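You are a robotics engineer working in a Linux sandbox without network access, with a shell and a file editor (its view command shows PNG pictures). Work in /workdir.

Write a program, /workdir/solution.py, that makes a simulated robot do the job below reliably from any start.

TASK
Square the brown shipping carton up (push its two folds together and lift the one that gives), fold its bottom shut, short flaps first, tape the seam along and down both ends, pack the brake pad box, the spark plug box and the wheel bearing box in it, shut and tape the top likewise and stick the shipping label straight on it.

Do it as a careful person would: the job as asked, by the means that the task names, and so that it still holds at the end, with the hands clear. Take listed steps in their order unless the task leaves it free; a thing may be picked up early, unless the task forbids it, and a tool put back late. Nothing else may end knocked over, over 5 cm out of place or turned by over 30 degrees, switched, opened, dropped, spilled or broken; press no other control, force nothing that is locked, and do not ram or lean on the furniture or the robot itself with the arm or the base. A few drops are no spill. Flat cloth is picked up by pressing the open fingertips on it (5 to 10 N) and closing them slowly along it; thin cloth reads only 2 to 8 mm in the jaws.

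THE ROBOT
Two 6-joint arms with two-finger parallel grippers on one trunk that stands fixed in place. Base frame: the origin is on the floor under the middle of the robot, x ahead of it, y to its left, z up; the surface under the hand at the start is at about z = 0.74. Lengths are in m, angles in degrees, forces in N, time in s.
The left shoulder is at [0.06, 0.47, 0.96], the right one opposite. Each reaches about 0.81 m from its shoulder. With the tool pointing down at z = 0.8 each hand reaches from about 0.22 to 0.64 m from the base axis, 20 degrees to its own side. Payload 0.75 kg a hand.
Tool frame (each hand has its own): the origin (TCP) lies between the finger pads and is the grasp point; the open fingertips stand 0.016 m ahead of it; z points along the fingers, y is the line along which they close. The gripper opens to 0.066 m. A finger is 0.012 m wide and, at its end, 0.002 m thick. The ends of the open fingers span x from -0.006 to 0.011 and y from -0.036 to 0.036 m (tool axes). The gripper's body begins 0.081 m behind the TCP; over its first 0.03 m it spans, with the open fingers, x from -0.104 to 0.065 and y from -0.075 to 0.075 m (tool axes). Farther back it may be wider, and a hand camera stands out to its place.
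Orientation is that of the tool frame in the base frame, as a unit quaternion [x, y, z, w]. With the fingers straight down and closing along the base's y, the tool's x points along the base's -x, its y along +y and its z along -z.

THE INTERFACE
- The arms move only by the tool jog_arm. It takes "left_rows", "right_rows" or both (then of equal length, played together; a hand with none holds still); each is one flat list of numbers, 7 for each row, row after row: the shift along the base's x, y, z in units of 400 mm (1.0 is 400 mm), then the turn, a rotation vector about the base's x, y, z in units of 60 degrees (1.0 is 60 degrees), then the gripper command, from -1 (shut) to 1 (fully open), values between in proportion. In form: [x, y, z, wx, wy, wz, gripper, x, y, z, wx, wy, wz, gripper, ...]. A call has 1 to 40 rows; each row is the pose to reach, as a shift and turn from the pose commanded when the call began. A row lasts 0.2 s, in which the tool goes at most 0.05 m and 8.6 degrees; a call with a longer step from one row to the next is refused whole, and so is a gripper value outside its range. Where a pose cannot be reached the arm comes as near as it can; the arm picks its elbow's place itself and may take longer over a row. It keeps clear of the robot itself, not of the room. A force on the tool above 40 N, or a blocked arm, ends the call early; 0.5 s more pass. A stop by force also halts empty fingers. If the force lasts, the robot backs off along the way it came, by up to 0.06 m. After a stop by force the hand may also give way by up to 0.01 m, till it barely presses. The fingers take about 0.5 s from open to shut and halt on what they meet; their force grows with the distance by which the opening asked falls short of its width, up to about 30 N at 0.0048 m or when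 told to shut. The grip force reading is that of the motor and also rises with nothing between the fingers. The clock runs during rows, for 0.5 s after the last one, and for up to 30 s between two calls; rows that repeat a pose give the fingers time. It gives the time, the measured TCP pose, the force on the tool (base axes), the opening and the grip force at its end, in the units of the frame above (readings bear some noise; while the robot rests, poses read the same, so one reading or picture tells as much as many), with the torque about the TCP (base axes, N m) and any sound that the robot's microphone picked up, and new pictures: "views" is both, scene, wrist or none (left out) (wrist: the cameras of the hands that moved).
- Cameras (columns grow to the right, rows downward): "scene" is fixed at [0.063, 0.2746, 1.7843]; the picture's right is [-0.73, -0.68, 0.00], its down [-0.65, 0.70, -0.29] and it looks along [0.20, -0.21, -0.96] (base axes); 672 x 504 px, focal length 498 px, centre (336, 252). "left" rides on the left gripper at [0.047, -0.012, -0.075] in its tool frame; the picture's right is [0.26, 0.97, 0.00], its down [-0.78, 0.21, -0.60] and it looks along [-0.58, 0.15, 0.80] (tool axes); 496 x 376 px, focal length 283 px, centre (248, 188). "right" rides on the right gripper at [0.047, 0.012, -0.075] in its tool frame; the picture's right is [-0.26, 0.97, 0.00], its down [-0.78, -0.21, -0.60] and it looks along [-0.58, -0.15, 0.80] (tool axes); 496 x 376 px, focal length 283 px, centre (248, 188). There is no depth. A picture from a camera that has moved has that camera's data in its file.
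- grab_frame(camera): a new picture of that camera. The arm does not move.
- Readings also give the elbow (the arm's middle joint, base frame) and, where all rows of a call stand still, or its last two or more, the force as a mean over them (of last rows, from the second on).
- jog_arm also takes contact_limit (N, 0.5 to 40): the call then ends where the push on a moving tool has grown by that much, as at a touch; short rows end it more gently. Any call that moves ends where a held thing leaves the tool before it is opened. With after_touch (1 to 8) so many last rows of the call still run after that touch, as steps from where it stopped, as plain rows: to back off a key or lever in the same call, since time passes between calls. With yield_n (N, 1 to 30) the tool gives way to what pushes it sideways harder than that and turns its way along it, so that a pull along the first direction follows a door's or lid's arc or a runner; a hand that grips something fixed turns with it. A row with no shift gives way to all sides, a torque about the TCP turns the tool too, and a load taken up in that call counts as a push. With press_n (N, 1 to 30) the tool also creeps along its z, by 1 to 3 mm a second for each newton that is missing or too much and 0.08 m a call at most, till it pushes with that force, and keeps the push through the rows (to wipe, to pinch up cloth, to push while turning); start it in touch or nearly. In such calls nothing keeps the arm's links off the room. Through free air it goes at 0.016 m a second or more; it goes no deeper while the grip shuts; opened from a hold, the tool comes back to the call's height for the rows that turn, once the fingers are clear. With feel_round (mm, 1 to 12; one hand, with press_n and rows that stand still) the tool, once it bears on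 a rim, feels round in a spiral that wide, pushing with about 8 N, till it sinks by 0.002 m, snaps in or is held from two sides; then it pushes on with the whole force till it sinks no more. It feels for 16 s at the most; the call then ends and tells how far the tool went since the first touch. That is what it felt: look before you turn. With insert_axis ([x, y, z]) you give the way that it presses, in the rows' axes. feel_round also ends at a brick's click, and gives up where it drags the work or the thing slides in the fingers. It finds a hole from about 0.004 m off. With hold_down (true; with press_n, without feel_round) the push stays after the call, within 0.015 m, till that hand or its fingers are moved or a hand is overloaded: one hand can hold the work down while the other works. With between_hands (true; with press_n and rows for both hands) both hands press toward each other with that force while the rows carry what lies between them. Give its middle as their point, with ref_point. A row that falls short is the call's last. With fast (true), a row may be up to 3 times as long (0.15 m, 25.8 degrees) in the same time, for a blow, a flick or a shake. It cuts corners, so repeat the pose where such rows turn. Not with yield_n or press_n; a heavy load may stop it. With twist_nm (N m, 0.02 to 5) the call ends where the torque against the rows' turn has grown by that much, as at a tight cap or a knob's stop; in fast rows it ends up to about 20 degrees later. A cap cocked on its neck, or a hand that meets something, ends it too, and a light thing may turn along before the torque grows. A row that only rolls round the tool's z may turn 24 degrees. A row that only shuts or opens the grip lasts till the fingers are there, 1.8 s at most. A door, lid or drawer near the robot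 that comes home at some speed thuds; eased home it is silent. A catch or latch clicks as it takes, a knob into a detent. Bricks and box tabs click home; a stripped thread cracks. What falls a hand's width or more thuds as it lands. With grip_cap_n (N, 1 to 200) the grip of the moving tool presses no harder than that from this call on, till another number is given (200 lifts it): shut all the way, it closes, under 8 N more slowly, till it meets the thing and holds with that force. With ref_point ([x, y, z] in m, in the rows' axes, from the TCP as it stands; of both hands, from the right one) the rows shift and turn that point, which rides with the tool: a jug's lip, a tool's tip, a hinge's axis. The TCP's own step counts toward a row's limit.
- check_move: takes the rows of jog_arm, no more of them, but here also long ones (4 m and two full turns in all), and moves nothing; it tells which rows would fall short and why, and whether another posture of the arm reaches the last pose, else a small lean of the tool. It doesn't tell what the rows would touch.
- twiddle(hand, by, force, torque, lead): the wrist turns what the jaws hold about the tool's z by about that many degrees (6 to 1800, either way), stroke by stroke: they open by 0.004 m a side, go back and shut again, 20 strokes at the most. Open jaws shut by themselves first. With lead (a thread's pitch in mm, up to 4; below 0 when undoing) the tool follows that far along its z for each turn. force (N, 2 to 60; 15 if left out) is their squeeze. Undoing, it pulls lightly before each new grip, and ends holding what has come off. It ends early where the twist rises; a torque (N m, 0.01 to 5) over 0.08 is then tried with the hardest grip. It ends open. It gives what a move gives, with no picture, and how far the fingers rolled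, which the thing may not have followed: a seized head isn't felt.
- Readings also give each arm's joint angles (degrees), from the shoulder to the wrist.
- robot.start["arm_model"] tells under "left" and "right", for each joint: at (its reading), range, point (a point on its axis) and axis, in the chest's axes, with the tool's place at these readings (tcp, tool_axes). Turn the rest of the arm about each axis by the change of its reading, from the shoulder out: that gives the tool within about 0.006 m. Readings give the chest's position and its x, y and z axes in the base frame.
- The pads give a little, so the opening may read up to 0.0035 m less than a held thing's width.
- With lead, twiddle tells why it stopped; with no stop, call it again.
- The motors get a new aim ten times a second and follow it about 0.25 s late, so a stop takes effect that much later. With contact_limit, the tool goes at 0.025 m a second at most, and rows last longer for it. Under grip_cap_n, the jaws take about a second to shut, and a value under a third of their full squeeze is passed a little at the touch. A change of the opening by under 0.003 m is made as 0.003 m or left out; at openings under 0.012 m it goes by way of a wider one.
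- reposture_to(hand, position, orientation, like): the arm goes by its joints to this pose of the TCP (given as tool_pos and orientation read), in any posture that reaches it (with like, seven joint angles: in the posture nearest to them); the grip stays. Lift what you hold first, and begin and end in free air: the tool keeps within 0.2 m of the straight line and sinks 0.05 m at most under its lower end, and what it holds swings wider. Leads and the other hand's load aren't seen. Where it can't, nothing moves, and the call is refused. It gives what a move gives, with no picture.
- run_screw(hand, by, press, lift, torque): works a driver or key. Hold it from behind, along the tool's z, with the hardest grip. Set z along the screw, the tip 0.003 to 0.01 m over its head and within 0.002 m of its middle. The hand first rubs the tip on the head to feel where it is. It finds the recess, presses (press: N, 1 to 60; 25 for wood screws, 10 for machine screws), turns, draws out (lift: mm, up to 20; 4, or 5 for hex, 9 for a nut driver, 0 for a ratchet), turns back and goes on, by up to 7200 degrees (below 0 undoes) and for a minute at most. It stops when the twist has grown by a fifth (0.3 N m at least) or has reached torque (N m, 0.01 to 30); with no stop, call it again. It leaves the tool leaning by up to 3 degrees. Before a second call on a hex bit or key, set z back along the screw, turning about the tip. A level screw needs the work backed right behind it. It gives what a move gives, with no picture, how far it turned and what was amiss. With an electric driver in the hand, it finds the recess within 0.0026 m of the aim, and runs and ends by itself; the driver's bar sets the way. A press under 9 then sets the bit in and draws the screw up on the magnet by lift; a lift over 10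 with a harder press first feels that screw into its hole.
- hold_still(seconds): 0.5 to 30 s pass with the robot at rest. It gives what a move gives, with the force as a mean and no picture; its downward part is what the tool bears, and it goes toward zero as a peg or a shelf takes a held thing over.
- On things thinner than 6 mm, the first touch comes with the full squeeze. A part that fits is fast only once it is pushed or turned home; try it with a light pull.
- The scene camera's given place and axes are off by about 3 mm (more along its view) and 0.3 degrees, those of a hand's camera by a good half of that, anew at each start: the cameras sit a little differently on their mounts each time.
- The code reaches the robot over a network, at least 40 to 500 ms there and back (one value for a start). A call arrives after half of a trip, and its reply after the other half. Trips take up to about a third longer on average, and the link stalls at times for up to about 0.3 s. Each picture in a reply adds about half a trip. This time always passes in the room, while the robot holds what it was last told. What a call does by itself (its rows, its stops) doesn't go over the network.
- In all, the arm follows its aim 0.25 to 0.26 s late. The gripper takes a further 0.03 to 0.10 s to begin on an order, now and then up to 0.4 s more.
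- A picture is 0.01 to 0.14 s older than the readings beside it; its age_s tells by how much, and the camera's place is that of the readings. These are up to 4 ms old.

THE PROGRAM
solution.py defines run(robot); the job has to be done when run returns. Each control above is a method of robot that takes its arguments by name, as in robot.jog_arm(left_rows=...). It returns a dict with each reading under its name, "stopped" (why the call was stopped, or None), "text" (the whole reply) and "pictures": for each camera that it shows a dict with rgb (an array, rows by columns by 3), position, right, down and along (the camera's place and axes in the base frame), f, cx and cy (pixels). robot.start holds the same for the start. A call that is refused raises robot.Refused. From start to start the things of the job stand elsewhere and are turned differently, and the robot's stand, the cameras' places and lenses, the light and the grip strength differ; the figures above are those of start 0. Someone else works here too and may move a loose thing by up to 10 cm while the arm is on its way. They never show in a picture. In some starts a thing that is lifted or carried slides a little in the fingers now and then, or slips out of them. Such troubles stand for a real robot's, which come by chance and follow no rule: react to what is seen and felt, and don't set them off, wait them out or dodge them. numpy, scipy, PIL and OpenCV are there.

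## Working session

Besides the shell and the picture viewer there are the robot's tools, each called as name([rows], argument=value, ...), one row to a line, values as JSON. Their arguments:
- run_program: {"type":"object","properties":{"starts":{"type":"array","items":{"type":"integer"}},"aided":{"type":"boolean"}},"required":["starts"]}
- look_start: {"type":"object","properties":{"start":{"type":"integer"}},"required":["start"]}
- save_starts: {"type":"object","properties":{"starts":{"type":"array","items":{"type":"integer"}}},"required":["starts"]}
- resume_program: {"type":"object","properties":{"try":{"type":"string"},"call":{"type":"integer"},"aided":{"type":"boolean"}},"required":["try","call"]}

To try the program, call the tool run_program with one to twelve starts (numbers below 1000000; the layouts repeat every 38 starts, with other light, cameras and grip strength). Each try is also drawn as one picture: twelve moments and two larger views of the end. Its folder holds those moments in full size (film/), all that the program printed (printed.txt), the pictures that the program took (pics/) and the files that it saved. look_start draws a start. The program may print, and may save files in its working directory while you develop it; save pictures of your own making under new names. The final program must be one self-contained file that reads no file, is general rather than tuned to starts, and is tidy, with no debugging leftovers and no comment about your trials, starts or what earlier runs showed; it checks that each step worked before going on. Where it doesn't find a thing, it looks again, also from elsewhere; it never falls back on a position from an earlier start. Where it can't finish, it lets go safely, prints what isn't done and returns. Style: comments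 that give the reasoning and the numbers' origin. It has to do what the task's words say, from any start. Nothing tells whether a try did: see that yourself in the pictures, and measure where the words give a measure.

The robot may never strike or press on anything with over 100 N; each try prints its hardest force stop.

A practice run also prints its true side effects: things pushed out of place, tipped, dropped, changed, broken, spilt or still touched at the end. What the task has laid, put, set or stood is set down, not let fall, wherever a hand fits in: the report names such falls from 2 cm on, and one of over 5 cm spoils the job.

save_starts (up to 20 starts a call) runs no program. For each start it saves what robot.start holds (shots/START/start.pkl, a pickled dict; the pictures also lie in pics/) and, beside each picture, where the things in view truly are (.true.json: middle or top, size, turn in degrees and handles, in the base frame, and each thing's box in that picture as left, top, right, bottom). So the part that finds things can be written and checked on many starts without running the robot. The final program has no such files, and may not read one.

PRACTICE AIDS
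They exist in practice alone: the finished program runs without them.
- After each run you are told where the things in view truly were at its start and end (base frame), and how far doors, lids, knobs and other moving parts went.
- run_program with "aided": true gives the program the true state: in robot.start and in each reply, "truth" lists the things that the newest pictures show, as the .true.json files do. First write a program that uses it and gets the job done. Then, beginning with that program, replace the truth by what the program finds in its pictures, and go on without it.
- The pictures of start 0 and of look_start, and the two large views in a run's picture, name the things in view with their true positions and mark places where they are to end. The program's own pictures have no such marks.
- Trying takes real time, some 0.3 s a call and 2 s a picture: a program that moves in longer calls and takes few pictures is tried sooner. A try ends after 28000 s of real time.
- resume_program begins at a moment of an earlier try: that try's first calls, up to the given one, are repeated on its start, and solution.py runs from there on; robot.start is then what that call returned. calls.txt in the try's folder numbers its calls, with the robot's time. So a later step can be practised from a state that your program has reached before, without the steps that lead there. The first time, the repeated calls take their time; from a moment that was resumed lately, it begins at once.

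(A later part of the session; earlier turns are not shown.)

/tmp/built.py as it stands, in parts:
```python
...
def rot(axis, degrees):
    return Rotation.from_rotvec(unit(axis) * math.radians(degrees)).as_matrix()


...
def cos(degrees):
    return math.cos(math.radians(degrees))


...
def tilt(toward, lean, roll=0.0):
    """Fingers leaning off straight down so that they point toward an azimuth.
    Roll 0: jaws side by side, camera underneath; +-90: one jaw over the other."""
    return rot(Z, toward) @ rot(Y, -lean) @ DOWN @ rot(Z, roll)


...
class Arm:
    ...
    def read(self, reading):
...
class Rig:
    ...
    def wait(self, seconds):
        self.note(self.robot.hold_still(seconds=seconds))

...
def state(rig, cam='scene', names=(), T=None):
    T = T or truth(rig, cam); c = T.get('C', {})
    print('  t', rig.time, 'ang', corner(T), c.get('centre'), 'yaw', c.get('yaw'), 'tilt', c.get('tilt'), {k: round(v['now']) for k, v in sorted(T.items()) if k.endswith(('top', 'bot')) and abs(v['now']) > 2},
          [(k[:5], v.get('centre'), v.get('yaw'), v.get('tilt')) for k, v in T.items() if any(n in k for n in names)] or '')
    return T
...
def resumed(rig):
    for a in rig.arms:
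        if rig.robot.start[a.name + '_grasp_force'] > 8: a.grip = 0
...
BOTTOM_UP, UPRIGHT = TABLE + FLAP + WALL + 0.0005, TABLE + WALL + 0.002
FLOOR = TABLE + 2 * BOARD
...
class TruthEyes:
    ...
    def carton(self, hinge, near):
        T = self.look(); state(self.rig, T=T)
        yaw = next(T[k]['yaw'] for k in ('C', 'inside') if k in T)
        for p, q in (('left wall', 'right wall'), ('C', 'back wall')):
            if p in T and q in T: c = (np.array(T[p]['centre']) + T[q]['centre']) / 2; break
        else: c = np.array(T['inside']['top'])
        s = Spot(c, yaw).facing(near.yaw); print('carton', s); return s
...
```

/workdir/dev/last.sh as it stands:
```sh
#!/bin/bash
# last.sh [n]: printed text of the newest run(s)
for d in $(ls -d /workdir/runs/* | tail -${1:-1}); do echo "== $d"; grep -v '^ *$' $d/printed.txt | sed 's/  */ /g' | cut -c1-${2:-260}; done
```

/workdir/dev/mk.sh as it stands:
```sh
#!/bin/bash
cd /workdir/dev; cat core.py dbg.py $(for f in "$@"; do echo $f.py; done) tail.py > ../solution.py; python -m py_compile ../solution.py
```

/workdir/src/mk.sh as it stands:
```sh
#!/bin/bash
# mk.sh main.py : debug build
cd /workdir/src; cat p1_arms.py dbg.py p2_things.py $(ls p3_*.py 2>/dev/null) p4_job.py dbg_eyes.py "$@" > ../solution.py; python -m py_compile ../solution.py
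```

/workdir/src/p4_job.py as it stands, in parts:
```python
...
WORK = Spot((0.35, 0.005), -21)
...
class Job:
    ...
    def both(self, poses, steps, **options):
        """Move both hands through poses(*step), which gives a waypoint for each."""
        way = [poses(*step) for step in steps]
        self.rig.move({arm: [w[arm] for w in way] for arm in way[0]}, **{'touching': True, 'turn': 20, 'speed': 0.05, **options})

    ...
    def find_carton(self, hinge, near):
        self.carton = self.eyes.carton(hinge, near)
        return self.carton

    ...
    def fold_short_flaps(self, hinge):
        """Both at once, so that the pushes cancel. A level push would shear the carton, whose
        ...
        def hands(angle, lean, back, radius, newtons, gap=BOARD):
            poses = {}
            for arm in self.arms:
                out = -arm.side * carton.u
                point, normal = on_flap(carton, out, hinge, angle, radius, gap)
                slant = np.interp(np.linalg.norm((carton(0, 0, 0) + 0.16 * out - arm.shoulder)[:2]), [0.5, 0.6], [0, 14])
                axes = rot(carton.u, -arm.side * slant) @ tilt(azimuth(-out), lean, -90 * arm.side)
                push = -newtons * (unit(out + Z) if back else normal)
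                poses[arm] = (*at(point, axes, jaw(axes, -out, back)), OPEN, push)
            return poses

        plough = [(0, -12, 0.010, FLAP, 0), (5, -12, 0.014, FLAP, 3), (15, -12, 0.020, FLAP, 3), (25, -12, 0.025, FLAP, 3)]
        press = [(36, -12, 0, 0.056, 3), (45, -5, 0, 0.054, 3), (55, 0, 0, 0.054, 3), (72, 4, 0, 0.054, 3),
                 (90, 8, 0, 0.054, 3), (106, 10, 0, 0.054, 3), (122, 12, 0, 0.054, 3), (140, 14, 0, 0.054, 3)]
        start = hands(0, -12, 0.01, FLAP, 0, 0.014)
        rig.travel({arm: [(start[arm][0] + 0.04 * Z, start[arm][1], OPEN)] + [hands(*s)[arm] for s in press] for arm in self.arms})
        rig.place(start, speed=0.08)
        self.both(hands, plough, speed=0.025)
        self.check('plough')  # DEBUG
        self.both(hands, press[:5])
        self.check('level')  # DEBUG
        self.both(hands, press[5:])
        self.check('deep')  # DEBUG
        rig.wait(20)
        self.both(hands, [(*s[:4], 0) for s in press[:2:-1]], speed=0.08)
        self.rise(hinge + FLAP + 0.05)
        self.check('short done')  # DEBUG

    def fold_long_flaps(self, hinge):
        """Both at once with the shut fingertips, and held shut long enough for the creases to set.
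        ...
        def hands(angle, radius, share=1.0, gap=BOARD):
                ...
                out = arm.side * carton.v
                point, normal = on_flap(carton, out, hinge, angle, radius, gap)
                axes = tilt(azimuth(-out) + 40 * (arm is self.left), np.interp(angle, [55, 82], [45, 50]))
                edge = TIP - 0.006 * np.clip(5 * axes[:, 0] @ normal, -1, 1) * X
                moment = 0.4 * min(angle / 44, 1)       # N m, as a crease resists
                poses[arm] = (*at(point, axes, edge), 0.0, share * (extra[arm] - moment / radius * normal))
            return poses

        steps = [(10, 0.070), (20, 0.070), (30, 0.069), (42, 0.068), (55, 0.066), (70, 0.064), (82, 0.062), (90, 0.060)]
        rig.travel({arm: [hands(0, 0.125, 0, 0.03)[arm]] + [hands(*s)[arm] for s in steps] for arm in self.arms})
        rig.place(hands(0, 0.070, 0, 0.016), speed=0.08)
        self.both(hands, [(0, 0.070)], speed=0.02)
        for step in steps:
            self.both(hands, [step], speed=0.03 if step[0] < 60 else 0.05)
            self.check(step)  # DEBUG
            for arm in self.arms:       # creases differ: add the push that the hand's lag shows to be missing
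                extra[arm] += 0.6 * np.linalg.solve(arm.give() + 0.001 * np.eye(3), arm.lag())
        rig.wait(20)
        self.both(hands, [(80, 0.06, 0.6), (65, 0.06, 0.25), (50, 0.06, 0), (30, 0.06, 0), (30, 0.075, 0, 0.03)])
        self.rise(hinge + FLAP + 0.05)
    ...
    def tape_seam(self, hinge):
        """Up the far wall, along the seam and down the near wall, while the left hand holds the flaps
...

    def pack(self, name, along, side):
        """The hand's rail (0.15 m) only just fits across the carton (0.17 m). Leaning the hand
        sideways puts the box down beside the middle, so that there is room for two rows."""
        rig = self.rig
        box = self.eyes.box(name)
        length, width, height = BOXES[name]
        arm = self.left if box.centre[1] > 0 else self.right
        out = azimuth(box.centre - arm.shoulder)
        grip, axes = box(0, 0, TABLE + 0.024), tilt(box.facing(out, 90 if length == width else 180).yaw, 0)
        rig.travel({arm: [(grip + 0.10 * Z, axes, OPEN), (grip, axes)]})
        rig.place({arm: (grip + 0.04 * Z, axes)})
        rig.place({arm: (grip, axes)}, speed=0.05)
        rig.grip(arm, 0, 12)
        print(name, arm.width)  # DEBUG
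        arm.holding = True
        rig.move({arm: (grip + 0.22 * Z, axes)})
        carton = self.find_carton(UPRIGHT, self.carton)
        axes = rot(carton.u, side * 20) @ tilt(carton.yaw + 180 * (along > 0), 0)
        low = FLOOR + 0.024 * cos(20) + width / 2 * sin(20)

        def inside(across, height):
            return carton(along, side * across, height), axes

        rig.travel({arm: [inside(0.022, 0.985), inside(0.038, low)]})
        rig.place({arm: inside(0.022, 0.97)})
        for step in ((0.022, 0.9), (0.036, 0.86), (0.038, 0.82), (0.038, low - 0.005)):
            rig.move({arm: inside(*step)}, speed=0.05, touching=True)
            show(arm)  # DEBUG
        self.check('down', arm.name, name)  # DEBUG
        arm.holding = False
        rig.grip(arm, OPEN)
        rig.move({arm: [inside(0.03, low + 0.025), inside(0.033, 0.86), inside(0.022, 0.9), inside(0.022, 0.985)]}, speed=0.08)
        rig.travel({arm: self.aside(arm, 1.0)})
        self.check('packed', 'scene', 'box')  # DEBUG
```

```bash
cd /workdir; dev/last.sh 1 330
```

```text
== /workdir/runs/057_start14
 t 391.4 ang 87.7 [0.341, -0.106, 0.876] yaw -37.0 tilt 90 {'back bot': 90, 'front bot': 90, 'front top': 2, 'left bot': 90, 'right bot': 90} 
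carton (0.3965,-0.0380,-37.0)
-- quarter l lag [1 0 5] F [ 3 -2 -5] at [0.354 0.119 0.874] q [ -23 41 118 -106 86 80] r lag [1 1 2] F [ 2 1 -4] at [ 0.298 -0.092 0.877] q [ 43 34 140 -32 -85 69]
 t 420.4 ang 87.8 [0.306, -0.064, 0.864] yaw 69.0 tilt 92 {'back bot': 90, 'front bot': 90, 'left bot': 90, 'right bot': 90} 
-- quarter l lag [0 0 0] F [ 4 -3 -4] at [0.38 0.11 0.845] q [-22 45 102 -87 80 157] r lag [0 1 1] F [ 1 3 -4] at [ 0.301 -0.094 0.844] q [ 51 33 142 -14 -77 -24]
 t 435.8 ang 87.8 [0.33, -0.076, 0.792] yaw 155.0 tilt 90 {'back bot': 90, 'front bot': 90, 'left bot': 90, 'right bot': 90} 
spark plug box 0.0431
 t 457.3 ang 87.8 [0.33, -0.076, 0.792] yaw 155.0 tilt 90 {'front bot': 90, 'left bot': 90} 
carton (0.3640,0.0040,-25.0)
 l lag [0 1 0] F [ 1 -1 2] at [0.332 0.048 0.885] q [-64 43 57 16 92 -40]
 l lag [0 1 0] F [ 0 -1 2] at [0.338 0.061 0.846] q [-63 43 64 16 85 -41]
 l lag [0 1 0] F [ 0 -1 2] at [0.338 0.063 0.806] q [-63 46 67 16 80 -42]
 l lag [ 0 1 -4] F [-2 1 6] at [0.339 0.062 0.763] q [-63 50 67 17 75 -43]
-- down l lag [ 0 1 -4] F [-2 1 6] at [0.339 0.062 0.763] q [-63 50 67 17 75 -43] r lag [0 0 0] F [-2 -1 -2] at [ 0.303 -0.358 0.983] q [ 24 -23 125 2 68 -7]
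 t 473.7 ang 87.8 [0.33, -0.075, 0.792] yaw 155.0 tilt 90 {'back bot': 90, 'front bot': 90, 'left bot': 90, 'right bot': 90} [('spark', [0.336, 0.061, 0.766], 154.0, 19)]
-- packed l lag [0 0 0] F [ 3 -2 2] at [0.301 0.358 0.991] q [-24 -24 125 -2 69 7] r lag [0 0 0] F [-4 0 -1] at [ 0.303 -0.358 0.983] q [ 24 -23 125 2 68 -7]
 t 487.0 ang 87.8 [0.33, -0.075, 0.792] yaw 155.0 tilt 90 {'right bot': 90} [('brake', [0.298, 0.289, 0.755], -132.0, 0), ('spark', [0.337, 0.063, 0.759], 154.0, 0), ('wheel', [0.273, -0.29, 0.752], -84.0, 0)]
brake pad box 0.0513
 t 502.2 ang 87.8 [0.33, -0.075, 0.792] yaw 155.0 tilt 90 {'back bot': 90, 'right bot': 90} 
carton (0.3640,0.0050,-25.0)
 l lag [ 0 1 -1] F [1 0 0] at [ 0.352 -0.02 0.886] q [-53 40 62 -19 69 -22]
 l lag [ 0 1 -1] F [ 1 -1 1] at [ 0.346 -0.034 0.846] q [-54 44 63 -20 64 -22]
 l lag [ 0 1 -1] F [ 2 -1 1] at [ 0.346 -0.035 0.807] q [-54 47 65 -21 59 -20]
 l lag [ 0 1 -2] F [2 0 1] at [ 0.346 -0.036 0.762] q [-54 51 65 -22 55 -18]
-- down l lag [ 0 1 -2] F [2 0 1] at [ 0.346 -0.036 0.762] q [-54 51 65 -22 55 -18] r lag [0 0 0] F [-3 -1 -1] at [ 0.303 -0.358 0.983] q [ 24 -23 125 2 68 -7]
 t 516.2 ang 87.8 [0.33, -0.075, 0.792] yaw 155.0 tilt 90 {'back bot': 90, 'front bot': 90, 'left bot': 90, 'right bot': 90} [('brake', [0.348, -0.034, 0.771], 155.0, 22)]
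-- packed l lag [0 0 0] F [ 3 -3 1] at [0.302 0.357 0.997] q [-23 -24 124 -2 70 8] r lag [0 0 0] F [-3 0 -2] at [ 0.303 -0.358 0.983] q [ 24 -23 125 2 68 -7]
 t 528.0 ang 87.8 [0.33, -0.075, 0.792] yaw 155.0 tilt 90 {'right bot': 90} [('brake', [0.347, -0.036, 0.762], 153.0, 0), ('spark', [0.337, 0.063, 0.759], 154.0, 0), ('wheel', [0.273, -0.29, 0.752], -84.0, 0)]
wheel bearing box 0.0537
 t 539.5 ang 87.8 [0.33, -0.075, 0.792] yaw 155.0 tilt 90 {'front bot': 90} 
carton (0.3645,0.0045,-25.0)
 r lag [-1 0 -4] F [0 1 0] at [0.421 0.009 0.889] q [ 51 39 64 6 57 -106]
 r lag [ 0 0 -4] F [-5 -8 0] at [0.426 0.022 0.85 ] q [ 52 44 62 6 55 -106]
 r lag [-1 0 -4] F [1 1 1] at [0.427 0.024 0.809] q [ 52 48 63 6 49 -106]
 r lag [-1 0 -4] F [1 1 2] at [0.427 0.023 0.765] q [ 52 52 64 6 44 -107]
-- down l lag [ 0 -1 0] F [ 4 -2 1] at [0.302 0.358 0.997] q [-23 -24 124 -2 70 8] r lag [-1 0 -4] F [1 1 2] at [0.427 0.023 0.765] q [ 52 52 64 6 44 -107]
 t 555.6 ang 87.8 [0.33, -0.075, 0.792] yaw 155.0 tilt 90 {'back bot': 90, 'front bot': 90, 'left bot': 90, 'right bot': 90} [('wheel', [0.426, 0.023, 0.768], 64.0, 18)]
-- packed l lag [ 0 -1 0] F [ 4 -3 0] at [0.302 0.358 0.997] q [-23 -24 124 -2 70 8] r lag [0 0 0] F [4 2 2] at [ 0.301 -0.358 0.988] q [ 24 -24 125 1 69 -6]
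 t 568.4 ang 87.8 [0.33, -0.075, 0.792] yaw 155.0 tilt 90 {'right bot': 90} [('brake', [0.347, -0.036, 0.762], 153.0, 0), ('spark', [0.337, 0.063, 0.759], 154.0, 0), ('wheel', [0.427, 0.025, 0.759], 65.0, 0)]
 t 568.4 ang 87.8 [0.33, -0.075, 0.792] yaw 155.0 tilt 90 {'right bot': 90} 
carton (0.3645,0.0045,-25.0)
```

```bash
cd /workdir; tail -2 runs/057_start14/calls.txt | cut -c1-150
cat > /tmp/main.py <<'E'
@guarded
def run(robot):
    j=Job(robot); rig=j.rig; resumed(rig)
    j.find_carton(UPRIGHT,WORK); j.fold_short_flaps(UPRIGHT)
    j.find_carton(UPRIGHT,WORK); j.fold_long_flaps(UPRIGHT)
    j.find_carton(UPRIGHT,WORK); j.tape_seam(UPRIGHT)
    j.find_carton(UPRIGHT,WORK)
E
src/mk.sh /tmp/main.py
```

```text
318 568.6 s grab_frame
319 568.8 s grab_frame
```

resume_program(try="057_start14", call=317, aided=true)

```text
start 14: the program ran to its end; ended at 707 s after 61 calls; force stops 1, the hardest at 40 N; side effects: sp gun is still touched; sp carton back top is still touched; sp carton front top is still touched; picture: runs/058_start14/film.png
truly, at the start (base frame, m): brown shipping carton middle [0.408, 0.105, 0.742], turned -90.0 degrees; brake pad box middle [0.298, 0.289, 0.755], turned -132.0 degrees; brown shipping carton inside top [0.363, 0.105, 0.828], turned -90.0 degrees; spark plug box middle [0.37, 0.435, 0.752], turned 118.0 degrees; wheel bearing box middle [0.273, -0.29, 0.752], turned -84.0 degrees; shipping label middle [0.493, 0.355, 0.815], turned -90.0 degrees; brown shipping carton back bottom flap middle [0.314, -0.065, 0.752], turned to 0.0 degrees (shut 90.0, open 0.0); label feeder middle [0.519, 0.355, 0.777], turned -90.0 degrees; brown shipping carton back wall middle [0.408, -0.065, 0.752], turned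 to 178.0 degrees (shut 90.0, open 0.0); brown shipping carton front bottom flap middle [0.314, 0.105, 0.742], turned to 0.0 degrees (shut 90.0, open 0.0); brown shipping carton left bottom flap middle [0.318, 0.14, 0.749], turned to 0.0 degrees (shut 90.0, open 0.0); brown shipping carton left wall middle [0.408, 0.14, 0.749], turned to 2.0 degrees (shut 90.0, open 0.0); brown shipping carton back top flap middle [0.502, -0.065, 0.752], turned to 0.0 degrees (shut 90.0, open 0.0); brown shipping carton front top flap middle [0.502, 0.105, 0.742], turned to 0.0 degrees (shut 90.0, open 0.0); brown shipping carton left top flap middle [0.498, 0.14, 0.749], turned to 0.0 degrees (shut 90.0, open 0.0); red tape gun middle [0.432, -0.331, 0.769], turned 10.0 degrees
truly, at the end (base frame, m): brown shipping carton middle [0.371, -0.018, 0.792], turned 147.0 degrees; brake pad box middle [0.393, 0.016, 0.762], turned 147.0 degrees; wheel bearing box middle [0.485, 0.066, 0.759], turned 55.0 degrees; shipping label middle [0.493, 0.355, 0.815], turned -90.0 degrees; brown shipping carton right top flap middle [0.352, 0.099, 0.844], turned to 83.9 degrees (shut 90.0, open 0.0); red tape gun middle [0.615, -0.068, 1.011], turned -95.0 degrees; brown shipping carton front top flap middle [0.376, -0.009, 0.885], turned to 13.2 degrees (shut 90.0, open 0.0); brown shipping carton back top flap middle [0.457, 0.115, 0.883], turned to 21.0 degrees (shut 90.0, open 0.0); brown shipping carton right wall middle [0.316, 0.122, 0.792], turned to 89.6 degrees (shut 90.0, open 0.0); brown shipping carton left top flap middle [0.484, 0.012, 0.845], turned to 82.2 degrees (shut 90.0, open 0.0); brown shipping carton back wall middle [0.465, 0.128, 0.792], turned to 90.4 degrees (shut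 90.0, open 0.0); brown shipping carton front bottom flap middle [0.395, 0.018, 0.742], turned to 90.0 degrees (shut 90.0, open 0.0); brown shipping carton back bottom flap middle [0.442, 0.092, 0.742], turned to 90.0 degrees (shut 90.0, open 0.0); brown shipping carton left bottom flap middle [0.484, 0.012, 0.745], turned to 89.7 degrees (shut 90.0, open 0.0); brown shipping carton left wall middle [0.52, -0.012, 0.792], turned to 89.6 degrees (shut 90.0, open 0.0); leaflet middle [0.762, 0.02, 0.873], turned -90.0 degrees
truly, parts that move: brown shipping carton back bottom flap turns from 90 (shut) to 0 (open) degrees: 0 at the start, 0 to 90.3 on the way, 90 at the end; brown shipping carton back wall turns from 90 (shut) to 0 (open) degrees: 178 at the start, 90.4 to 178 on the way, 90.4 at the end; brown shipping carton front bottom flap turns from 90 (shut) to 0 (open) degrees: 0 at the start, 0 to 90.2 on the way, 90 at the end; brown shipping carton left bottom flap turns from 90 (shut) to 0 (open) degrees: 0 at the start, 0 to 90.1 on the way, 89.7 at the end; brown shipping carton left wall turns from 90 (shut) to 0 (open) degrees: 2 at the start, 2 to 89.6 on the way, 89.6 at the end; brown shipping carton back top flap turns from 90 (shut) to 0 (open) degrees: 0 at the start, -0.9 to 56 on the way, 21 at the end; brown shipping carton front top flap turns from 90 (shut) to 0 (open) degrees: 0 at the start, 0 to 37.8 on the way, 13.2 at the end; brown shipping carton left top flap turns from 90 (shut) to 0 (open) degrees: 0 at the start, 0 to 135.3 on the way, 82.2 at the end
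```

```bash
cd /workdir; dev/last.sh 1 230
```

```text
== /workdir/runs/058_start14
 t 568.4 ang 87.8 [0.33, -0.075, 0.792] yaw 155.0 tilt 90 {'right bot': 90} 
carton (0.3645,0.0045,-25.0)
-- plough l lag [-3 2 -3] F [-3 6 7] at [0.245 0.06 0.907] q [ -63 28 78 -7 83 -126] r lag [-1 1 -8] F [5 1 7] at [ 0.49 -0.051 0.912] q [ 47 40 58 -8 65 -14]
 t 583.0 ang 87.8 [0.33, -0.075, 0.792] yaw 155.0 tilt 90 {'back bot': 90, 'front bot': 90, 'left bot': 90, 'left top': 22, 'right top': 25} 
-- level l lag [-1 1 -1] F [ 1 -3 6] at [0.276 0.045 0.84 ] q [ -66 27 92 7 54 -134] r lag [ 0 -2 -4] F [-5 -3 3] at [ 0.454 -0.034 0.842] q [ 43 46 59 14 65 -28]
 t 585.9 ang 87.8 [0.33, -0.075, 0.792] yaw 155.0 tilt 90 {'back bot': 90, 'front bot': 90, 'left bot': 90, 'left top': 88, 'right top': 88} 
-- deep l lag [-15 9 -23] F [ 6 -4 32] at [0.276 0.043 0.816] q [ -68 27 100 17 41 -143] r lag [ 0 -2 -4] F [-9 -3 4] at [ 0.469 -0.04 0.797] q [ 40 54 54 21 67 -34]
 t 588.1 ang 87.8 [0.33, -0.075, 0.792] yaw 155.0 tilt 90 {'back bot': 90, 'front bot': 90, 'left bot': 90, 'left top': 134, 'right top': 107} 
-- short done l lag [0 0 0] F [-1 0 -4] at [0.27 0.048 0.96 ] q [ -65 21 78 3 78 -130] r lag [0 0 0] F [-6 -6 -3] at [ 0.457 -0.038 0.964] q [ 44 41 43 9 84 -21]
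 t 613.0 ang 87.8 [0.33, -0.075, 0.792] yaw 155.0 tilt 90 {'back bot': 90, 'front bot': 90, 'left bot': 90, 'left top': 82, 'right top': 84} 
 t 613.0 ang 87.8 [0.33, -0.075, 0.792] yaw 155.0 tilt 90 {'back bot': 90, 'front bot': 90, 'left bot': 90, 'left top': 82, 'right top': 84} 
carton (0.3645,0.0045,-25.0)
-- (10, 0.07) l lag [-4 -6 -1] F [-2 7 1] at [0.4 0.084 0.909] q [-39 15 110 -58 29 82] r lag [0 2 3] F [-5 -8 0] at [ 0.33 -0.071 0.905] q [ 52 8 121 54 12 -63]
 t 629.9 ang 88.0 [0.33, -0.068, 0.792] yaw 154.0 tilt 90 {'back bot': 90, 'back top': 5, 'front bot': 90, 'front top': 4, 'left bot': 90, 'left top': 82, 'right top': 84} 
-- (20, 0.07) l lag [-7 -7 -1] F [ 0 10 2] at [0.398 0.074 0.907] q [-40 16 109 -58 27 81] r lag [0 2 2] F [ -8 -13 1] at [ 0.336 -0.06 0.904] q [ 52 10 119 51 12 -60]
 t 631.5 ang 88.8 [0.33, -0.064, 0.792] yaw 153.0 tilt 90 {'back bot': 90, 'back top': 15, 'front bot': 90, 'front top': 11, 'left bot': 90, 'left top': 83, 'right top': 85} 
-- (30, 0.069) l lag [-8 -8 0] F [-1 15 4] at [0.395 0.064 0.902] q [-42 17 108 -57 26 79] r lag [2 2 2] F [-10 -16 7] at [ 0.338 -0.05 0.898] q [ 53 12 117 52 11 -61]
 t 633.1 ang 89.5 [0.33, -0.062, 0.792] yaw 153.0 tilt 90 {'back bot': 90, 'back top': 26, 'front bot': 90, 'front top': 20, 'left bot': 90, 'left top': 83, 'right top': 85} 
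-- (42, 0.068) l lag [-23 -18 -2] F [ 2 19 8] at [0.406 0.06 0.9 ] q [-42 19 106 -57 24 78] r lag [4 3 3] F [-11 -19 10] at [ 0.342 -0.038 0.892] q [ 53 15 114 52 11 -60]
 t 634.6 ang 89.6 [0.333, -0.055, 0.792] yaw 149.0 tilt 90 {'back bot': 90, 'back top': 43, 'front bot': 90, 'front top': 30, 'left bot': 90, 'left top': 86, 'right top': 87} 
-- (55, 0.066) l lag [34 18 7] F [-3 5 4] at [0.346 0.013 0.881] q [-50 21 106 -59 24 79] r lag [ 0 -4 -2] F [-6 -7 5] at [ 0.352 -0.018 0.89 ] q [ 54 18 110 51 10 -59]
 t 636.2 ang 89.6 [0.344, -0.04, 0.792] yaw 151.0 tilt 90 {'back bot': 90, 'back top': 41, 'front bot': 90, 'front top': 31, 'left bot': 90, 'left top': 86, 'right top': 87} 
-- (70, 0.064) l lag [23 15 -7] F [-4 7 16] at [0.354 0.01 0.88 ] q [-49 22 107 -74 22 94] r lag [ -6 0 -12] F [ -7 -14 16] at [ 0.361 -0.015 0.885] q [ 53 20 111 89 8 -98]
 t 637.7 ang 89.6 [0.35, -0.037, 0.792] yaw 152.0 tilt 90 {'back bot': 90, 'back top': 46, 'front bot': 90, 'front top': 35, 'left bot': 90, 'left top': 87, 'right top': 87} 
-- (82, 0.062) l lag [ 12 11 -14] F [-9 7 22] at [0.364 0.011 0.874] q [-48 24 109 -89 22 110] r lag [ -9 -1 -19] F [ -9 -15 23] at [ 0.365 -0.013 0.88 ] q [ 53 21 113 121 11 -129]
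 t 639.2 ang 89.6 [0.354, -0.034, 0.792] yaw 151.0 tilt 90 {'back bot': 90, 'back top': 55, 'front bot': 90, 'front top': 38, 'left bot': 90, 'left top': 87, 'right top': 88} 
-- (90, 0.06) l lag [ 10 12 -22] F [-12 6 28] at [0.367 0.012 0.874] q [-48 24 109 -93 23 113] r lag [-11 -2 -27] F [-11 -19 33] at [ 0.367 -0.013 0.879] q [ 53 22 113 129 12 -137]
 t 640.5 ang 89.6 [0.355, -0.033, 0.792] yaw 151.0 tilt 90 {'back bot': 90, 'back top': 56, 'front bot': 90, 'front top': 38, 'left bot': 90, 'left top': 88, 'right top': 88} 
-- long done l lag [0 0 0] F [-1 0 -3] at [0.394 0.074 0.966] q [-40 11 104 -45 35 66] r lag [0 0 0] F [ 0 0 -3] at [ 0.332 -0.065 0.967] q [ 52 2 115 28 20 -36]
 t 665.8 ang 89.5 [0.363, -0.015, 0.792] yaw 149.0 tilt 90 {'back bot': 90, 'back top': 29, 'front bot': 90, 'front top': 19, 'left bot': 90, 'left top': 84, 'right top': 86} 
 t 665.8 ang 89.5 [0.363, -0.015, 0.792] yaw 149.0 tilt 90 {'back bot': 90, 'back top': 29, 'front bot': 90, 'front top': 19, 'left bot': 90, 'left top': 84, 'right top': 86} 
carton (0.4065,0.0600,-31.0)
REMARK 707.2 ['stopped in row 13 (left hand): the force on the tool passed its limit at 40 N (the readings are from after the stop); the commanded pose is now the measured one']
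n.py", line 376, in run
 try: f(robot)
 ~^^^^^^^
 File "solution.py", line 772, in run
 j.find_carton(UPRIGHT,WORK); j.tape_seam(UPRIGHT)
 ~~~~~~~~~~~^^^^^^^^^
 File "solution.py", line 669, in tape_seam
 rig.move({left: [across(0.035, 1), across(0, 12), across(0, 18)]}, speed=0.03, touching=True)
 ~~~~~~~~^^^^^^^^^^^^^^^^^^^^^^^^^^^^^^^^^^^^^^^^^^^^^^^^^^^^^^^^^^^^^^^^^^^^^^^^^^^^^^^^^^^^^
 File "solution.py", line 269, in move
 self.play({a: a.steps(dense[a] + dense[a][-1:] * wait) for a in paths}, options)
 ~~~~~~~~~^^^^^^^^^^^^^^^^^^^^^^^^^^^^^^^^^^^^^^^^^^^^^^^^^^^^^^^^^^^^^^^^^^^^^^^
 File "solution.py", line 307, in play
 raise Halted(why)
<run_path>.Halted: stopped in row 13 (left hand): the force on the tool passed its limit at 40 N (the readings are from after the stop); the commanded pose is now the measured one
```

```bash
cd /workdir; python - <<'E'
p='/workdir/src/p4_job.py'; s=open(p).read()
s=s.replace("""                slant = np.interp(np.linalg.norm((carton(0, 0, 0) + 0.16 * out - arm.shoulder)[:2]), [0.5, 0.6], [0, 14])
                axes = rot(carton.u, -arm.side * slant) @ tilt""","""                # Slanted by 13 degrees, the lump on the hand's side passes inside the upright long flap.
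                axes = rot(carton.u, 13) @ tilt""")
s=s.replace("""        rig.wait(20)
        self.both(hands, [(*s[:4], 0) for s in press[:2:-1]], speed=0.08)
""","""        for t in (1, 10, 20, 30, 30, 30):
            rig.wait(t); self.check(t)
            self.both(hands, [(*s[:4], 0) for s in press[:1:-1]], speed=0.08); self.check('up')
            self.both(hands, press[3:], speed=0.08)
        self.both(hands, [(*s[:4], 0) for s in press[:2:-1]], speed=0.08)
""")
open(p,'w').write(s)
E
cat > /tmp/main.py <<'E'
@guarded
def run(robot):
    j=Job(robot); rig=j.rig; resumed(rig)
    j.find_carton(UPRIGHT,WORK); j.fold_short_flaps(UPRIGHT)
    for i in range(3): rig.wait(20); state(rig)
E
src/mk.sh /tmp/main.py
```

```text
(no output)
```

resume_program(try="057_start14", call=317, aided=true)

```text
start 14: the program ran to its end; ended at 816 s after 49 calls; force stops 0; side effects: none; picture: runs/059_start14/film.png
truly, at the start (base frame, m): brown shipping carton middle [0.408, 0.105, 0.742], turned -90.0 degrees; brake pad box middle [0.298, 0.289, 0.755], turned -132.0 degrees; brown shipping carton inside top [0.363, 0.105, 0.828], turned -90.0 degrees; spark plug box middle [0.37, 0.435, 0.752], turned 118.0 degrees; wheel bearing box middle [0.273, -0.29, 0.752], turned -84.0 degrees; shipping label middle [0.493, 0.355, 0.815], turned -90.0 degrees; brown shipping carton back bottom flap middle [0.314, -0.065, 0.752], turned to 0.0 degrees (shut 90.0, open 0.0); label feeder middle [0.519, 0.355, 0.777], turned -90.0 degrees; brown shipping carton back wall middle [0.408, -0.065, 0.752], turned to 178.0 degrees (shut 90.0, open 0.0); brown shipping carton front bottom flap middle [0.314, 0.105, 0.742], turned to 0.0 degrees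 (shut 90.0, open 0.0); brown shipping carton left bottom flap middle [0.318, 0.14, 0.749], turned to 0.0 degrees (shut 90.0, open 0.0); brown shipping carton left wall middle [0.408, 0.14, 0.749], turned to 2.0 degrees (shut 90.0, open 0.0); brown shipping carton back top flap middle [0.502, -0.065, 0.752], turned to 0.0 degrees (shut 90.0, open 0.0); brown shipping carton front top flap middle [0.502, 0.105, 0.742], turned to 0.0 degrees (shut 90.0, open 0.0); brown shipping carton left top flap middle [0.498, 0.14, 0.749], turned to 0.0 degrees (shut 90.0, open 0.0); red tape gun middle [0.432, -0.331, 0.769], turned 10.0 degrees
truly, at the end (base frame, m): brown shipping carton middle [0.33, -0.075, 0.792], turned 155.0 degrees; brake pad box middle [0.347, -0.036, 0.762], turned 153.0 degrees; spark plug box middle [0.337, 0.063, 0.759], turned 154.0 degrees; wheel bearing box middle [0.427, 0.025, 0.759], turned 65.0 degrees; shipping label middle [0.493, 0.355, 0.815], turned -90.0 degrees; brown shipping carton left top flap middle [0.435, -0.03, 0.842], turned to 86.0 degrees (shut 90.0, open 0.0); brown shipping carton right top flap middle [0.293, 0.039, 0.842], turned to 86.0 degrees (shut 90.0, open 0.0); brown shipping carton front top flap middle [0.33, -0.075, 0.886], turned to 0.3 degrees (shut 90.0, open 0.0); brown shipping carton back top flap middle [0.398, 0.085, 0.886], turned to -0.9 degrees (shut 90.0, open 0.0); brown shipping carton left wall middle [0.474, -0.047, 0.792], turned to 87.8 degrees (shut 90.0, open 0.0); brown shipping carton right wall middle [0.254, 0.056, 0.792], turned to 87.8 degrees (shut 90.0, open 0.0); brown shipping carton left bottom flap middle [0.435, -0.03, 0.745], turned to 89.7 degrees (shut 90.0, open 0.0);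 brown shipping carton back wall middle [0.398, 0.085, 0.792], turned to 92.2 degrees (shut 90.0, open 0.0); brown shipping carton right bottom flap middle [0.293, 0.039, 0.745], turned to 89.7 degrees (shut 90.0, open 0.0); brown shipping carton back bottom flap middle [0.38, 0.046, 0.742], turned to 90.0 degrees (shut 90.0, open 0.0); red tape gun middle [0.433, -0.318, 0.769], turned 11.0 degrees
truly, parts that move: brown shipping carton back bottom flap turns from 90 (shut) to 0 (open) degrees: 0 at the start, 0 to 90.1 on the way, 90 at the end; brown shipping carton back wall turns from 90 (shut) to 0 (open) degrees: 178 at the start, 92.2 to 178 on the way, 92.2 at the end; brown shipping carton front bottom flap turns from 90 (shut) to 0 (open) degrees: 0 at the start, 0 to 90.2 on the way, 90 at the end; brown shipping carton left bottom flap turns from 90 (shut) to 0 (open) degrees: 0 at the start, 0 to 89.9 on the way, 89.7 at the end; brown shipping carton left wall turns from 90 (shut) to 0 (open) degrees: 2 at the start, 2 to 87.8 on the way, 87.8 at the end; brown shipping carton back top flap turns from 90 (shut) to 0 (open) degrees: 0 at the start, -0.9 to 0 on the way, -0.9 at the end; brown shipping carton front top flap turns from 90 (shut) to 0 (open) degrees: 0 at the start, 0 to 1.3 on the way, 0.3 at the end; brown shipping carton left top flap turns from 90 (shut) to 0 (open) degrees: 0 at the start, 0 to 141.3 on the way, 86 at the end
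```

```bash
cd /workdir; dev/last.sh 1 230 | sed "s/'[a-z]* bot': 90,* *//g" | grep -v '^-- up' | cut -c1-130
```

```text
== /workdir/runs/059_start14
 t 568.4 ang 87.8 [0.33, -0.075, 0.792] yaw 155.0 tilt 90 {} 
carton (0.3645,0.0045,-25.0)
-- plough l lag [ 1 1 -3] F [-6 6 4] at [0.242 0.064 0.907] q [ -67 34 69 2 95 -133] r lag [1 0 2] F [7 4 5] at [ 0.488 -0.05 0.90
 t 581.9 ang 87.8 [0.33, -0.075, 0.792] yaw 155.0 tilt 90 {'left top': 27, 'right top': 24} 
-- level l lag [-1 -1 0] F [1 0 6] at [0.277 0.048 0.838] q [ -70 33 83 16 68 -140] r lag [-3 0 0] F [-4 -4 5] at [ 0.458 -0.036 0
 t 584.8 ang 87.8 [0.33, -0.075, 0.792] yaw 155.0 tilt 90 {'left top': 91, 'right top': 93} 
-- deep l lag [ 1 1 -1] F [ 4 -6 4] at [0.261 0.053 0.793] q [ -73 34 93 23 56 -150] r lag [-4 1 -1] F [-8 -4 3] at [ 0.473 -0.043
 t 587.0 ang 87.8 [0.33, -0.075, 0.792] yaw 155.0 tilt 90 {'left top': 140, 'right top': 141} 
-- 1 l lag [ 1 1 -1] F [ 3 -6 4] at [0.261 0.053 0.793] q [ -73 34 93 23 55 -150] r lag [-4 1 -1] F [-8 -4 4] at [ 0.473 -0.043 0.
 t 588.9 ang 87.8 [0.33, -0.075, 0.792] yaw 155.0 tilt 90 {'left top': 140, 'right top': 141} 
 t 592.1 ang 87.8 [0.33, -0.075, 0.792] yaw 155.0 tilt 90 {'left top': 80, 'right top': 80} 
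-- 10 l lag [ 0 1 -1] F [ 4 -6 2] at [0.261 0.053 0.793] q [ -73 34 93 24 55 -150] r lag [-4 2 0] F [-10 -6 4] at [ 0.472 -0.044 0
 t 605.7 ang 87.8 [0.33, -0.075, 0.792] yaw 155.0 tilt 90 {'left top': 141, 'right top': 141} 
 t 608.8 ang 87.8 [0.33, -0.075, 0.792] yaw 155.0 tilt 90 {'left top': 86, 'right top': 86} 
-- 20 l lag [1 1 0] F [ 4 -7 2] at [0.261 0.053 0.793] q [ -73 34 93 23 55 -150] r lag [-3 2 1] F [-9 -5 5] at [ 0.472 -0.044 0.79
 t 632.4 ang 87.8 [0.33, -0.075, 0.792] yaw 155.0 tilt 90 {'left top': 141, 'right top': 141} 
 t 635.6 ang 87.8 [0.33, -0.075, 0.792] yaw 155.0 tilt 90 {'left top': 86, 'right top': 86} 
-- 30 l lag [ 1 2 -1] F [ 4 -6 2] at [0.261 0.053 0.794] q [ -73 34 93 24 56 -150] r lag [-3 2 0] F [-9 -5 3] at [ 0.472 -0.044 0.
 t 669.2 ang 87.8 [0.33, -0.075, 0.792] yaw 155.0 tilt 90 {'left top': 141, 'right top': 141} 
 t 672.3 ang 87.8 [0.33, -0.075, 0.792] yaw 155.0 tilt 90 {'left top': 86, 'right top': 86} 
-- 30 l lag [ 1 1 -1] F [ 3 -6 1] at [0.261 0.054 0.793] q [ -73 34 93 23 55 -150] r lag [-3 2 1] F [-10 -6 4] at [ 0.472 -0.044 0
 t 706.0 ang 87.8 [0.33, -0.075, 0.792] yaw 155.0 tilt 90 {'left top': 141, 'right top': 141} 
 t 709.1 ang 87.8 [0.33, -0.075, 0.792] yaw 155.0 tilt 90 {'left top': 86, 'right top': 86} 
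-- 30 l lag [ 1 1 -1] F [ 4 -6 1] at [0.261 0.054 0.794] q [ -73 34 93 23 56 -150] r lag [-3 3 0] F [-9 -6 4] at [ 0.472 -0.045 0.
 t 742.7 ang 87.8 [0.33, -0.075, 0.792] yaw 155.0 tilt 90 {'left top': 141, 'right top': 141} 
 t 745.9 ang 87.8 [0.33, -0.075, 0.792] yaw 155.0 tilt 90 {'left top': 86, 'right top': 86} 
-- short done l lag [0 0 0] F [-1 -1 -3] at [0.271 0.048 0.961] q [ -69 28 67 12 92 -133] r lag [0 0 0] F [-4 -6 -2] at [ 0.457 -0
 t 752.8 ang 87.8 [0.33, -0.075, 0.792] yaw 155.0 tilt 90 {'left top': 86, 'right top': 86} 
 t 773.7 ang 87.8 [0.33, -0.075, 0.792] yaw 155.0 tilt 90 {'left top': 86, 'right top': 86} 
 t 794.6 ang 87.8 [0.33, -0.075, 0.792] yaw 155.0 tilt 90 {'left top': 86, 'right top': 86} 
 t 815.5 ang 87.8 [0.33, -0.075, 0.792] yaw 155.0 tilt 90 {'left top': 86, 'right top': 86} 
```

```bash
cd /workdir
python - <<'E'
p='/workdir/src/p4_job.py'; s=open(p).read()
a=s.index("        for t in (1, 10, 20, 30, 30, 30):"); b=s.index("        self.both(hands, [(*s[:4], 0) for s in press[:2:-1]], speed=0.08)\n        self.rise")
s=s[:a]+"        rig.wait(14)\n"+s[b:]
s=s.replace("(122, 12, 0, 0.054, 3), (140, 14, 0, 0.054, 3)]","(122, 12, 0, 0.054, 3), (138, 13, 0, 0.054, 4), (153, 13, 0, 0.054, 4)]")
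s=s.replace("        rig.wait(20)\n        self.both(hands, [(80","        rig.wait(14)\n        self.both(hands, [(80")
s=s.replace("def pack(self, name, along, side):","def pack(self, name, side, floor):")
s=s.replace("tilt(carton.yaw + 180 * (along > 0), 0)","tilt(carton.yaw, 0)").replace("low = FLOOR + 0.024 * cos(20)","low = floor + 0.024 * cos(20)").replace("carton(along, side * across, height)","carton(0, side * across, height)")
s=s.replace("for step in ((0.022, 0.9), (0.036, 0.86), (0.038, 0.82), (0.038, low - 0.005)):","for step in ((0.022, 0.9), (0.032, 0.86), (0.032, low - 0.005)):").replace("inside(0.038, low)]","inside(0.032, low)]").replace("[inside(0.03, low + 0.025), inside(0.033, 0.86)","[inside(0.024, low + 0.025), inside(0.028, 0.86)")
s=s.replace("steps = [(10, 0.070), (20, 0.070), (30, 0.069), (42, 0.068), (55, 0.066), (70, 0.064), (82, 0.062), (90, 0.060)]","steps = [(10, 0.066), (20, 0.065), (30, 0.064), (42, 0.063), (55, 0.062), (70, 0.061), (82, 0.060), (90, 0.060)]").replace("hands(0, 0.070, 0, 0.016)","hands(0, 0.066, 0, 0.016)").replace("[(0, 0.070)]","[(0, 0.066)]")
open(p,'w').write(s)
E
grep -n grab runs/057_start14/calls.txt | sed -n '/^2[45][0-9]/p'
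cat > /tmp/main.py <<'E'
@guarded
def run(robot):
    j=Job(robot); rig=j.rig; resumed(rig); j.carton=WORK
    j.pack('brake pad box',-1,FLOOR); j.pack('spark plug box',1,FLOOR); j.pack('wheel bearing box',1,FLOOR+0.024)
    j.find_carton(UPRIGHT,WORK); j.fold_short_flaps(UPRIGHT)
    j.find_carton(UPRIGHT,WORK); j.fold_long_flaps(UPRIGHT)
    j.find_carton(UPRIGHT,WORK); j.tape_seam(UPRIGHT)
    j.find_carton(UPRIGHT,WORK)
E
src/mk.sh /tmp/main.py; sed -n 255,266p runs/057_start14/calls.txt
```

```text
250:250 420.6 s grab_frame
258:258 436.0 s grab_frame
255 426.7 s jog_arm
256 432.7 s jog_arm
257 435.8 s jog_arm
258 436.0 s grab_frame
259 437.8 s jog_arm
260 445.4 s jog_arm
261 445.6 s grab_frame
262 449.0 s jog_arm
263 450.0 s jog_arm
264 451.7 s jog_arm
265 455.0 s jog_arm
266 457.3 s jog_arm
```

resume_program(try="057_start14", call=260, aided=true)

```text
start 14: the program ran to its end; ended at 591 s after 73 calls; force stops 0; side effects: sp carton left top is still touched; sp carton right top is still touched; picture: runs/060_start14/film.png
truly, at the start (base frame, m): brown shipping carton middle [0.408, 0.105, 0.742], turned -90.0 degrees; brake pad box middle [0.298, 0.289, 0.755], turned -132.0 degrees; brown shipping carton inside top [0.363, 0.105, 0.828], turned -90.0 degrees; spark plug box middle [0.37, 0.435, 0.752], turned 118.0 degrees; wheel bearing box middle [0.273, -0.29, 0.752], turned -84.0 degrees; shipping label middle [0.493, 0.355, 0.815], turned -90.0 degrees; brown shipping carton back bottom flap middle [0.314, -0.065, 0.752], turned to 0.0 degrees (shut 90.0, open 0.0); label feeder middle [0.519, 0.355, 0.777], turned -90.0 degrees; brown shipping carton back wall middle [0.408, -0.065, 0.752], turned to 178.0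 degrees (shut 90.0, open 0.0); brown shipping carton front bottom flap middle [0.314, 0.105, 0.742], turned to 0.0 degrees (shut 90.0, open 0.0); brown shipping carton left bottom flap middle [0.318, 0.14, 0.749], turned to 0.0 degrees (shut 90.0, open 0.0); brown shipping carton left wall middle [0.408, 0.14, 0.749], turned to 2.0 degrees (shut 90.0, open 0.0); brown shipping carton back top flap middle [0.502, -0.065, 0.752], turned to 0.0 degrees (shut 90.0, open 0.0); brown shipping carton front top flap middle [0.502, 0.105, 0.742], turned to 0.0 degrees (shut 90.0, open 0.0); brown shipping carton left top flap middle [0.498, 0.14, 0.749], turned to 0.0 degrees (shut 90.0, open 0.0); red tape gun middle [0.432, -0.331, 0.769], turned 10.0 degrees
truly, at the end (base frame, m): brown shipping carton middle [0.33, -0.079, 0.792], turned 155.0 degrees; brake pad box middle [0.345, -0.042, 0.762], turned 153.0 degrees; brown shipping carton inside top [0.366, 0.0, 0.748], turned 155.0 degrees; spark plug box middle [0.38, 0.034, 0.759], turned 154.0 degrees; wheel bearing box middle [0.377, 0.035, 0.783], turned -116.0 degrees; shipping label middle [0.493, 0.355, 0.815], turned -90.0 degrees; brown shipping carton right wall middle [0.253, 0.052, 0.792], turned to 87.8 degrees (shut 90.0, open 0.0); brown shipping carton left wall middle [0.474, -0.05, 0.792], turned to 87.8 degrees (shut 90.0, open 0.0); brown shipping carton left top flap middle [0.445, -0.038, 0.81], turned to 132.6 degrees (shut 90.0, open 0.0); brown shipping carton right bottom flap middle [0.293, 0.035, 0.746], turned to 89.8 degrees (shut 90.0, open 0.0); brown shipping carton left bottom flap middle [0.434, -0.033, 0.746], turned to 89.8 degrees (shut 90.0, open 0.0); brown shipping carton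 front bottom flap middle [0.348, -0.04, 0.742], turned to 90.1 degrees (shut 90.0, open 0.0); brown shipping carton back bottom flap middle [0.379, 0.042, 0.742], turned to 90.1 degrees (shut 90.0, open 0.0); brown shipping carton back wall middle [0.397, 0.081, 0.792], turned to 92.2 degrees (shut 90.0, open 0.0); brown shipping carton front top flap middle [0.33, -0.079, 0.886], turned to 0.7 degrees (shut 90.0, open 0.0); brown shipping carton back top flap middle [0.397, 0.081, 0.886], turned to 0.3 degrees (shut 90.0, open 0.0)
truly, parts that move: brown shipping carton back bottom flap turns from 90 (shut) to 0 (open) degrees: 0 at the start, 0 to 90.3 on the way, 90.1 at the end; brown shipping carton back wall turns from 90 (shut) to 0 (open) degrees: 178 at the start, 92.2 to 178 on the way, 92.2 at the end; brown shipping carton front bottom flap turns from 90 (shut) to 0 (open) degrees: 0 at the start, 0 to 90.2 on the way, 90.1 at the end; brown shipping carton left bottom flap turns from 90 (shut) to 0 (open) degrees: 0 at the start, 0 to 90.1 on the way, 89.8 at the end; brown shipping carton left wall turns from 90 (shut) to 0 (open) degrees: 2 at the start, 2 to 87.8 on the way, 87.8 at the end; brown shipping carton back top flap turns from 90 (shut) to 0 (open) degrees: 0 at the start, 0 to 0.7 on the way, 0.3 at the end; brown shipping carton front top flap turns from 90 (shut) to 0 (open) degrees: 0 at the start, 0 to 5.3 on the way, 0.7 at the end; brown shipping carton left top flap turns from 90 (shut) to 0 (open) degrees: 0 at the start, 0 to 132.6 on the way, 132.6 at the end
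```

```bash
cd /workdir; dev/last.sh 1 330 | sed "s/'[a-z]* bot': 90,* *//g; s/ q \[[^]]*\]//g; s/ tilt 90//" | cut -c1-210 | tail -75
```

```text
== /workdir/runs/060_start14
brake pad box 0.0513
 t 460.3 ang 87.8 [0.33, -0.076, 0.792] yaw 155.0 {} 
carton (0.3640,0.0040,-25.0)
 l lag [ 0 1 -1] F [1 0 0] at [ 0.352 -0.022 0.886]
 l lag [0 1 0] F [1 0 1] at [ 0.348 -0.031 0.846]
 l lag [ 1 2 -2] F [1 0 2] at [ 0.347 -0.031 0.762]
-- down l lag [ 1 2 -2] F [1 0 2] at [ 0.347 -0.031 0.762] r lag [0 0 0] F [-3 -1 -1] at [ 0.303 -0.358 0.983]
 t 473.4 ang 87.8 [0.33, -0.076, 0.792] yaw 155.0 {} [('brake', [0.349, -0.029, 0.771], 155.0, 21)]
-- packed l lag [0 0 0] F [ 4 -3 3] at [0.303 0.357 0.992] r lag [0 0 0] F [-2 0 -1] at [ 0.303 -0.358 0.983]
 t 485.6 ang 87.8 [0.33, -0.076, 0.792] yaw 155.0 {} [('brake', [0.348, -0.032, 0.762], 155.0, 0), ('spark', [0.37, 0.435, 0.752], 118.0, 0), ('wheel', [0.273, -0.29, 0.752], -84.0, 0)]
spark plug box 0.0431
 t 497.9 ang 87.8 [0.33, -0.076, 0.792] yaw 155.0 {} 
carton (0.3645,0.0045,-25.0)
 l lag [-1 1 -1] F [1 0 1] at [0.377 0.028 0.886]
 l lag [1 1 8] F [ 7 -12 -2] at [0.379 0.037 0.838]
 l lag [-1 3 -4] F [0 0 4] at [0.381 0.035 0.762]
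-- down l lag [-1 3 -4] F [0 0 4] at [0.381 0.035 0.762] r lag [0 0 0] F [-3 -1 -3] at [ 0.303 -0.358 0.983]
 t 517.7 ang 87.8 [0.33, -0.076, 0.792] yaw 155.0 {} [('spark', [0.379, 0.034, 0.765], 154.0, 18)]
-- packed l lag [0 0 0] F [ 2 -2 2] at [0.303 0.357 0.99 ] r lag [0 0 0] F [-3 -1 -2] at [ 0.303 -0.358 0.983]
 t 531.9 ang 87.8 [0.33, -0.079, 0.792] yaw 155.0 {} [('brake', [0.345, -0.042, 0.762], 153.0, 0), ('spark', [0.38, 0.034, 0.759], 154.0, 0), ('wheel', [0.273, -0.29, 0.752], -84.0, 0)]
wheel bearing box 0.0539
 t 544.1 ang 87.8 [0.33, -0.079, 0.792] yaw 155.0 {} 
carton (0.3635,0.0010,-25.0)
 r lag [ 1 1 -5] F [1 0 0] at [0.374 0.025 0.89 ]
 r lag [ 2 1 -5] F [-3 -7 -1] at [0.378 0.033 0.851]
 r lag [ 1 2 -6] F [0 0 1] at [0.378 0.033 0.79 ]
-- down l lag [0 0 0] F [ 4 -2 2] at [0.302 0.357 0.991] r lag [ 1 2 -6] F [0 0 1] at [0.378 0.033 0.79 ]
 t 558.6 ang 87.8 [0.33, -0.079, 0.792] yaw 155.0 {} [('wheel', [0.376, 0.034, 0.792], -115.0, 20)]
-- packed l lag [0 0 0] F [ 3 -2 2] at [0.302 0.357 0.991] r lag [0 0 0] F [3 2 1] at [ 0.303 -0.358 0.987]
 t 570.4 ang 87.8 [0.33, -0.079, 0.792] yaw 155.0 {} [('brake', [0.345, -0.042, 0.762], 153.0, 0), ('spark', [0.38, 0.034, 0.759], 154.0, 0), ('wheel', [0.377, 0.035, 0.783], -116.0, 0)]
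 t 570.4 ang 87.8 [0.33, -0.079, 0.792] yaw 155.0 {} 
carton (0.3635,0.0010,-25.0)
-- plough l lag [ 0 2 -2] F [-5 7 5] at [0.242 0.06 0.906] r lag [ -1 0 -10] F [6 2 8] at [ 0.489 -0.053 0.914]
 t 585.6 ang 87.8 [0.33, -0.079, 0.792] yaw 155.0 {'left top': 22, 'right top': 24} 
-- level l lag [-1 -1 0] F [0 0 5] at [0.276 0.045 0.839] r lag [ 1 -4 -6] F [-5 -3 4] at [ 0.453 -0.036 0.844]
 t 588.6 ang 87.8 [0.33, -0.079, 0.792] yaw 155.0 {'left top': 86, 'right top': 93} 
REMARK 590.8 ["left hand out of reach, approached as far as the arm can: row 6 (row 6: the arm would meet the robot's body; short by 0.006 m and 0.0 degrees)"]
^^^^^
 File "solution.py", line 520, in fold_short_flaps
 self.both(hands, press[5:])
 ~~~~~~~~~^^^^^^^^^^^^^^^^^^
 File "solution.py", line 476, in both
 self.rig.move({arm: [w[arm] for w in way] for arm in way[0]}, **{'touching': True, 'turn': 20, 'speed': 0.05, **options})
 ~~~~~~~~~~~~~^^^^^^^^^^^^^^^^^^^^^^^^^^^^^^^^^^^^^^^^^^^^^^^^^^^^^^^^^^^^^^^^^^^^^^^^^^^^^^^^^^^^^^^^^^^^^^^^^^^^^^^^^^^^
 File "solution.py", line 269, in move
 self.play({a: a.steps(dense[a] + dense[a][-1:] * wait) for a in paths}, options)
 ~~~~~~~~~^^^^^^^^^^^^^^^^^^^^^^^^^^^^^^^^^^^^^^^^^^^^^^^^^^^^^^^^^^^^^^^^^^^^^^^
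 File "solution.py", line 312, in play
 raise Halted(re.search(r'.*out of reach.*', reading['text']).group())
<run_path>.Halted: left hand out of reach, approached as far as the arm can: row 6 (row 6: the arm would meet the robot's body; short by 0.006 m and 0.0 degrees)
```

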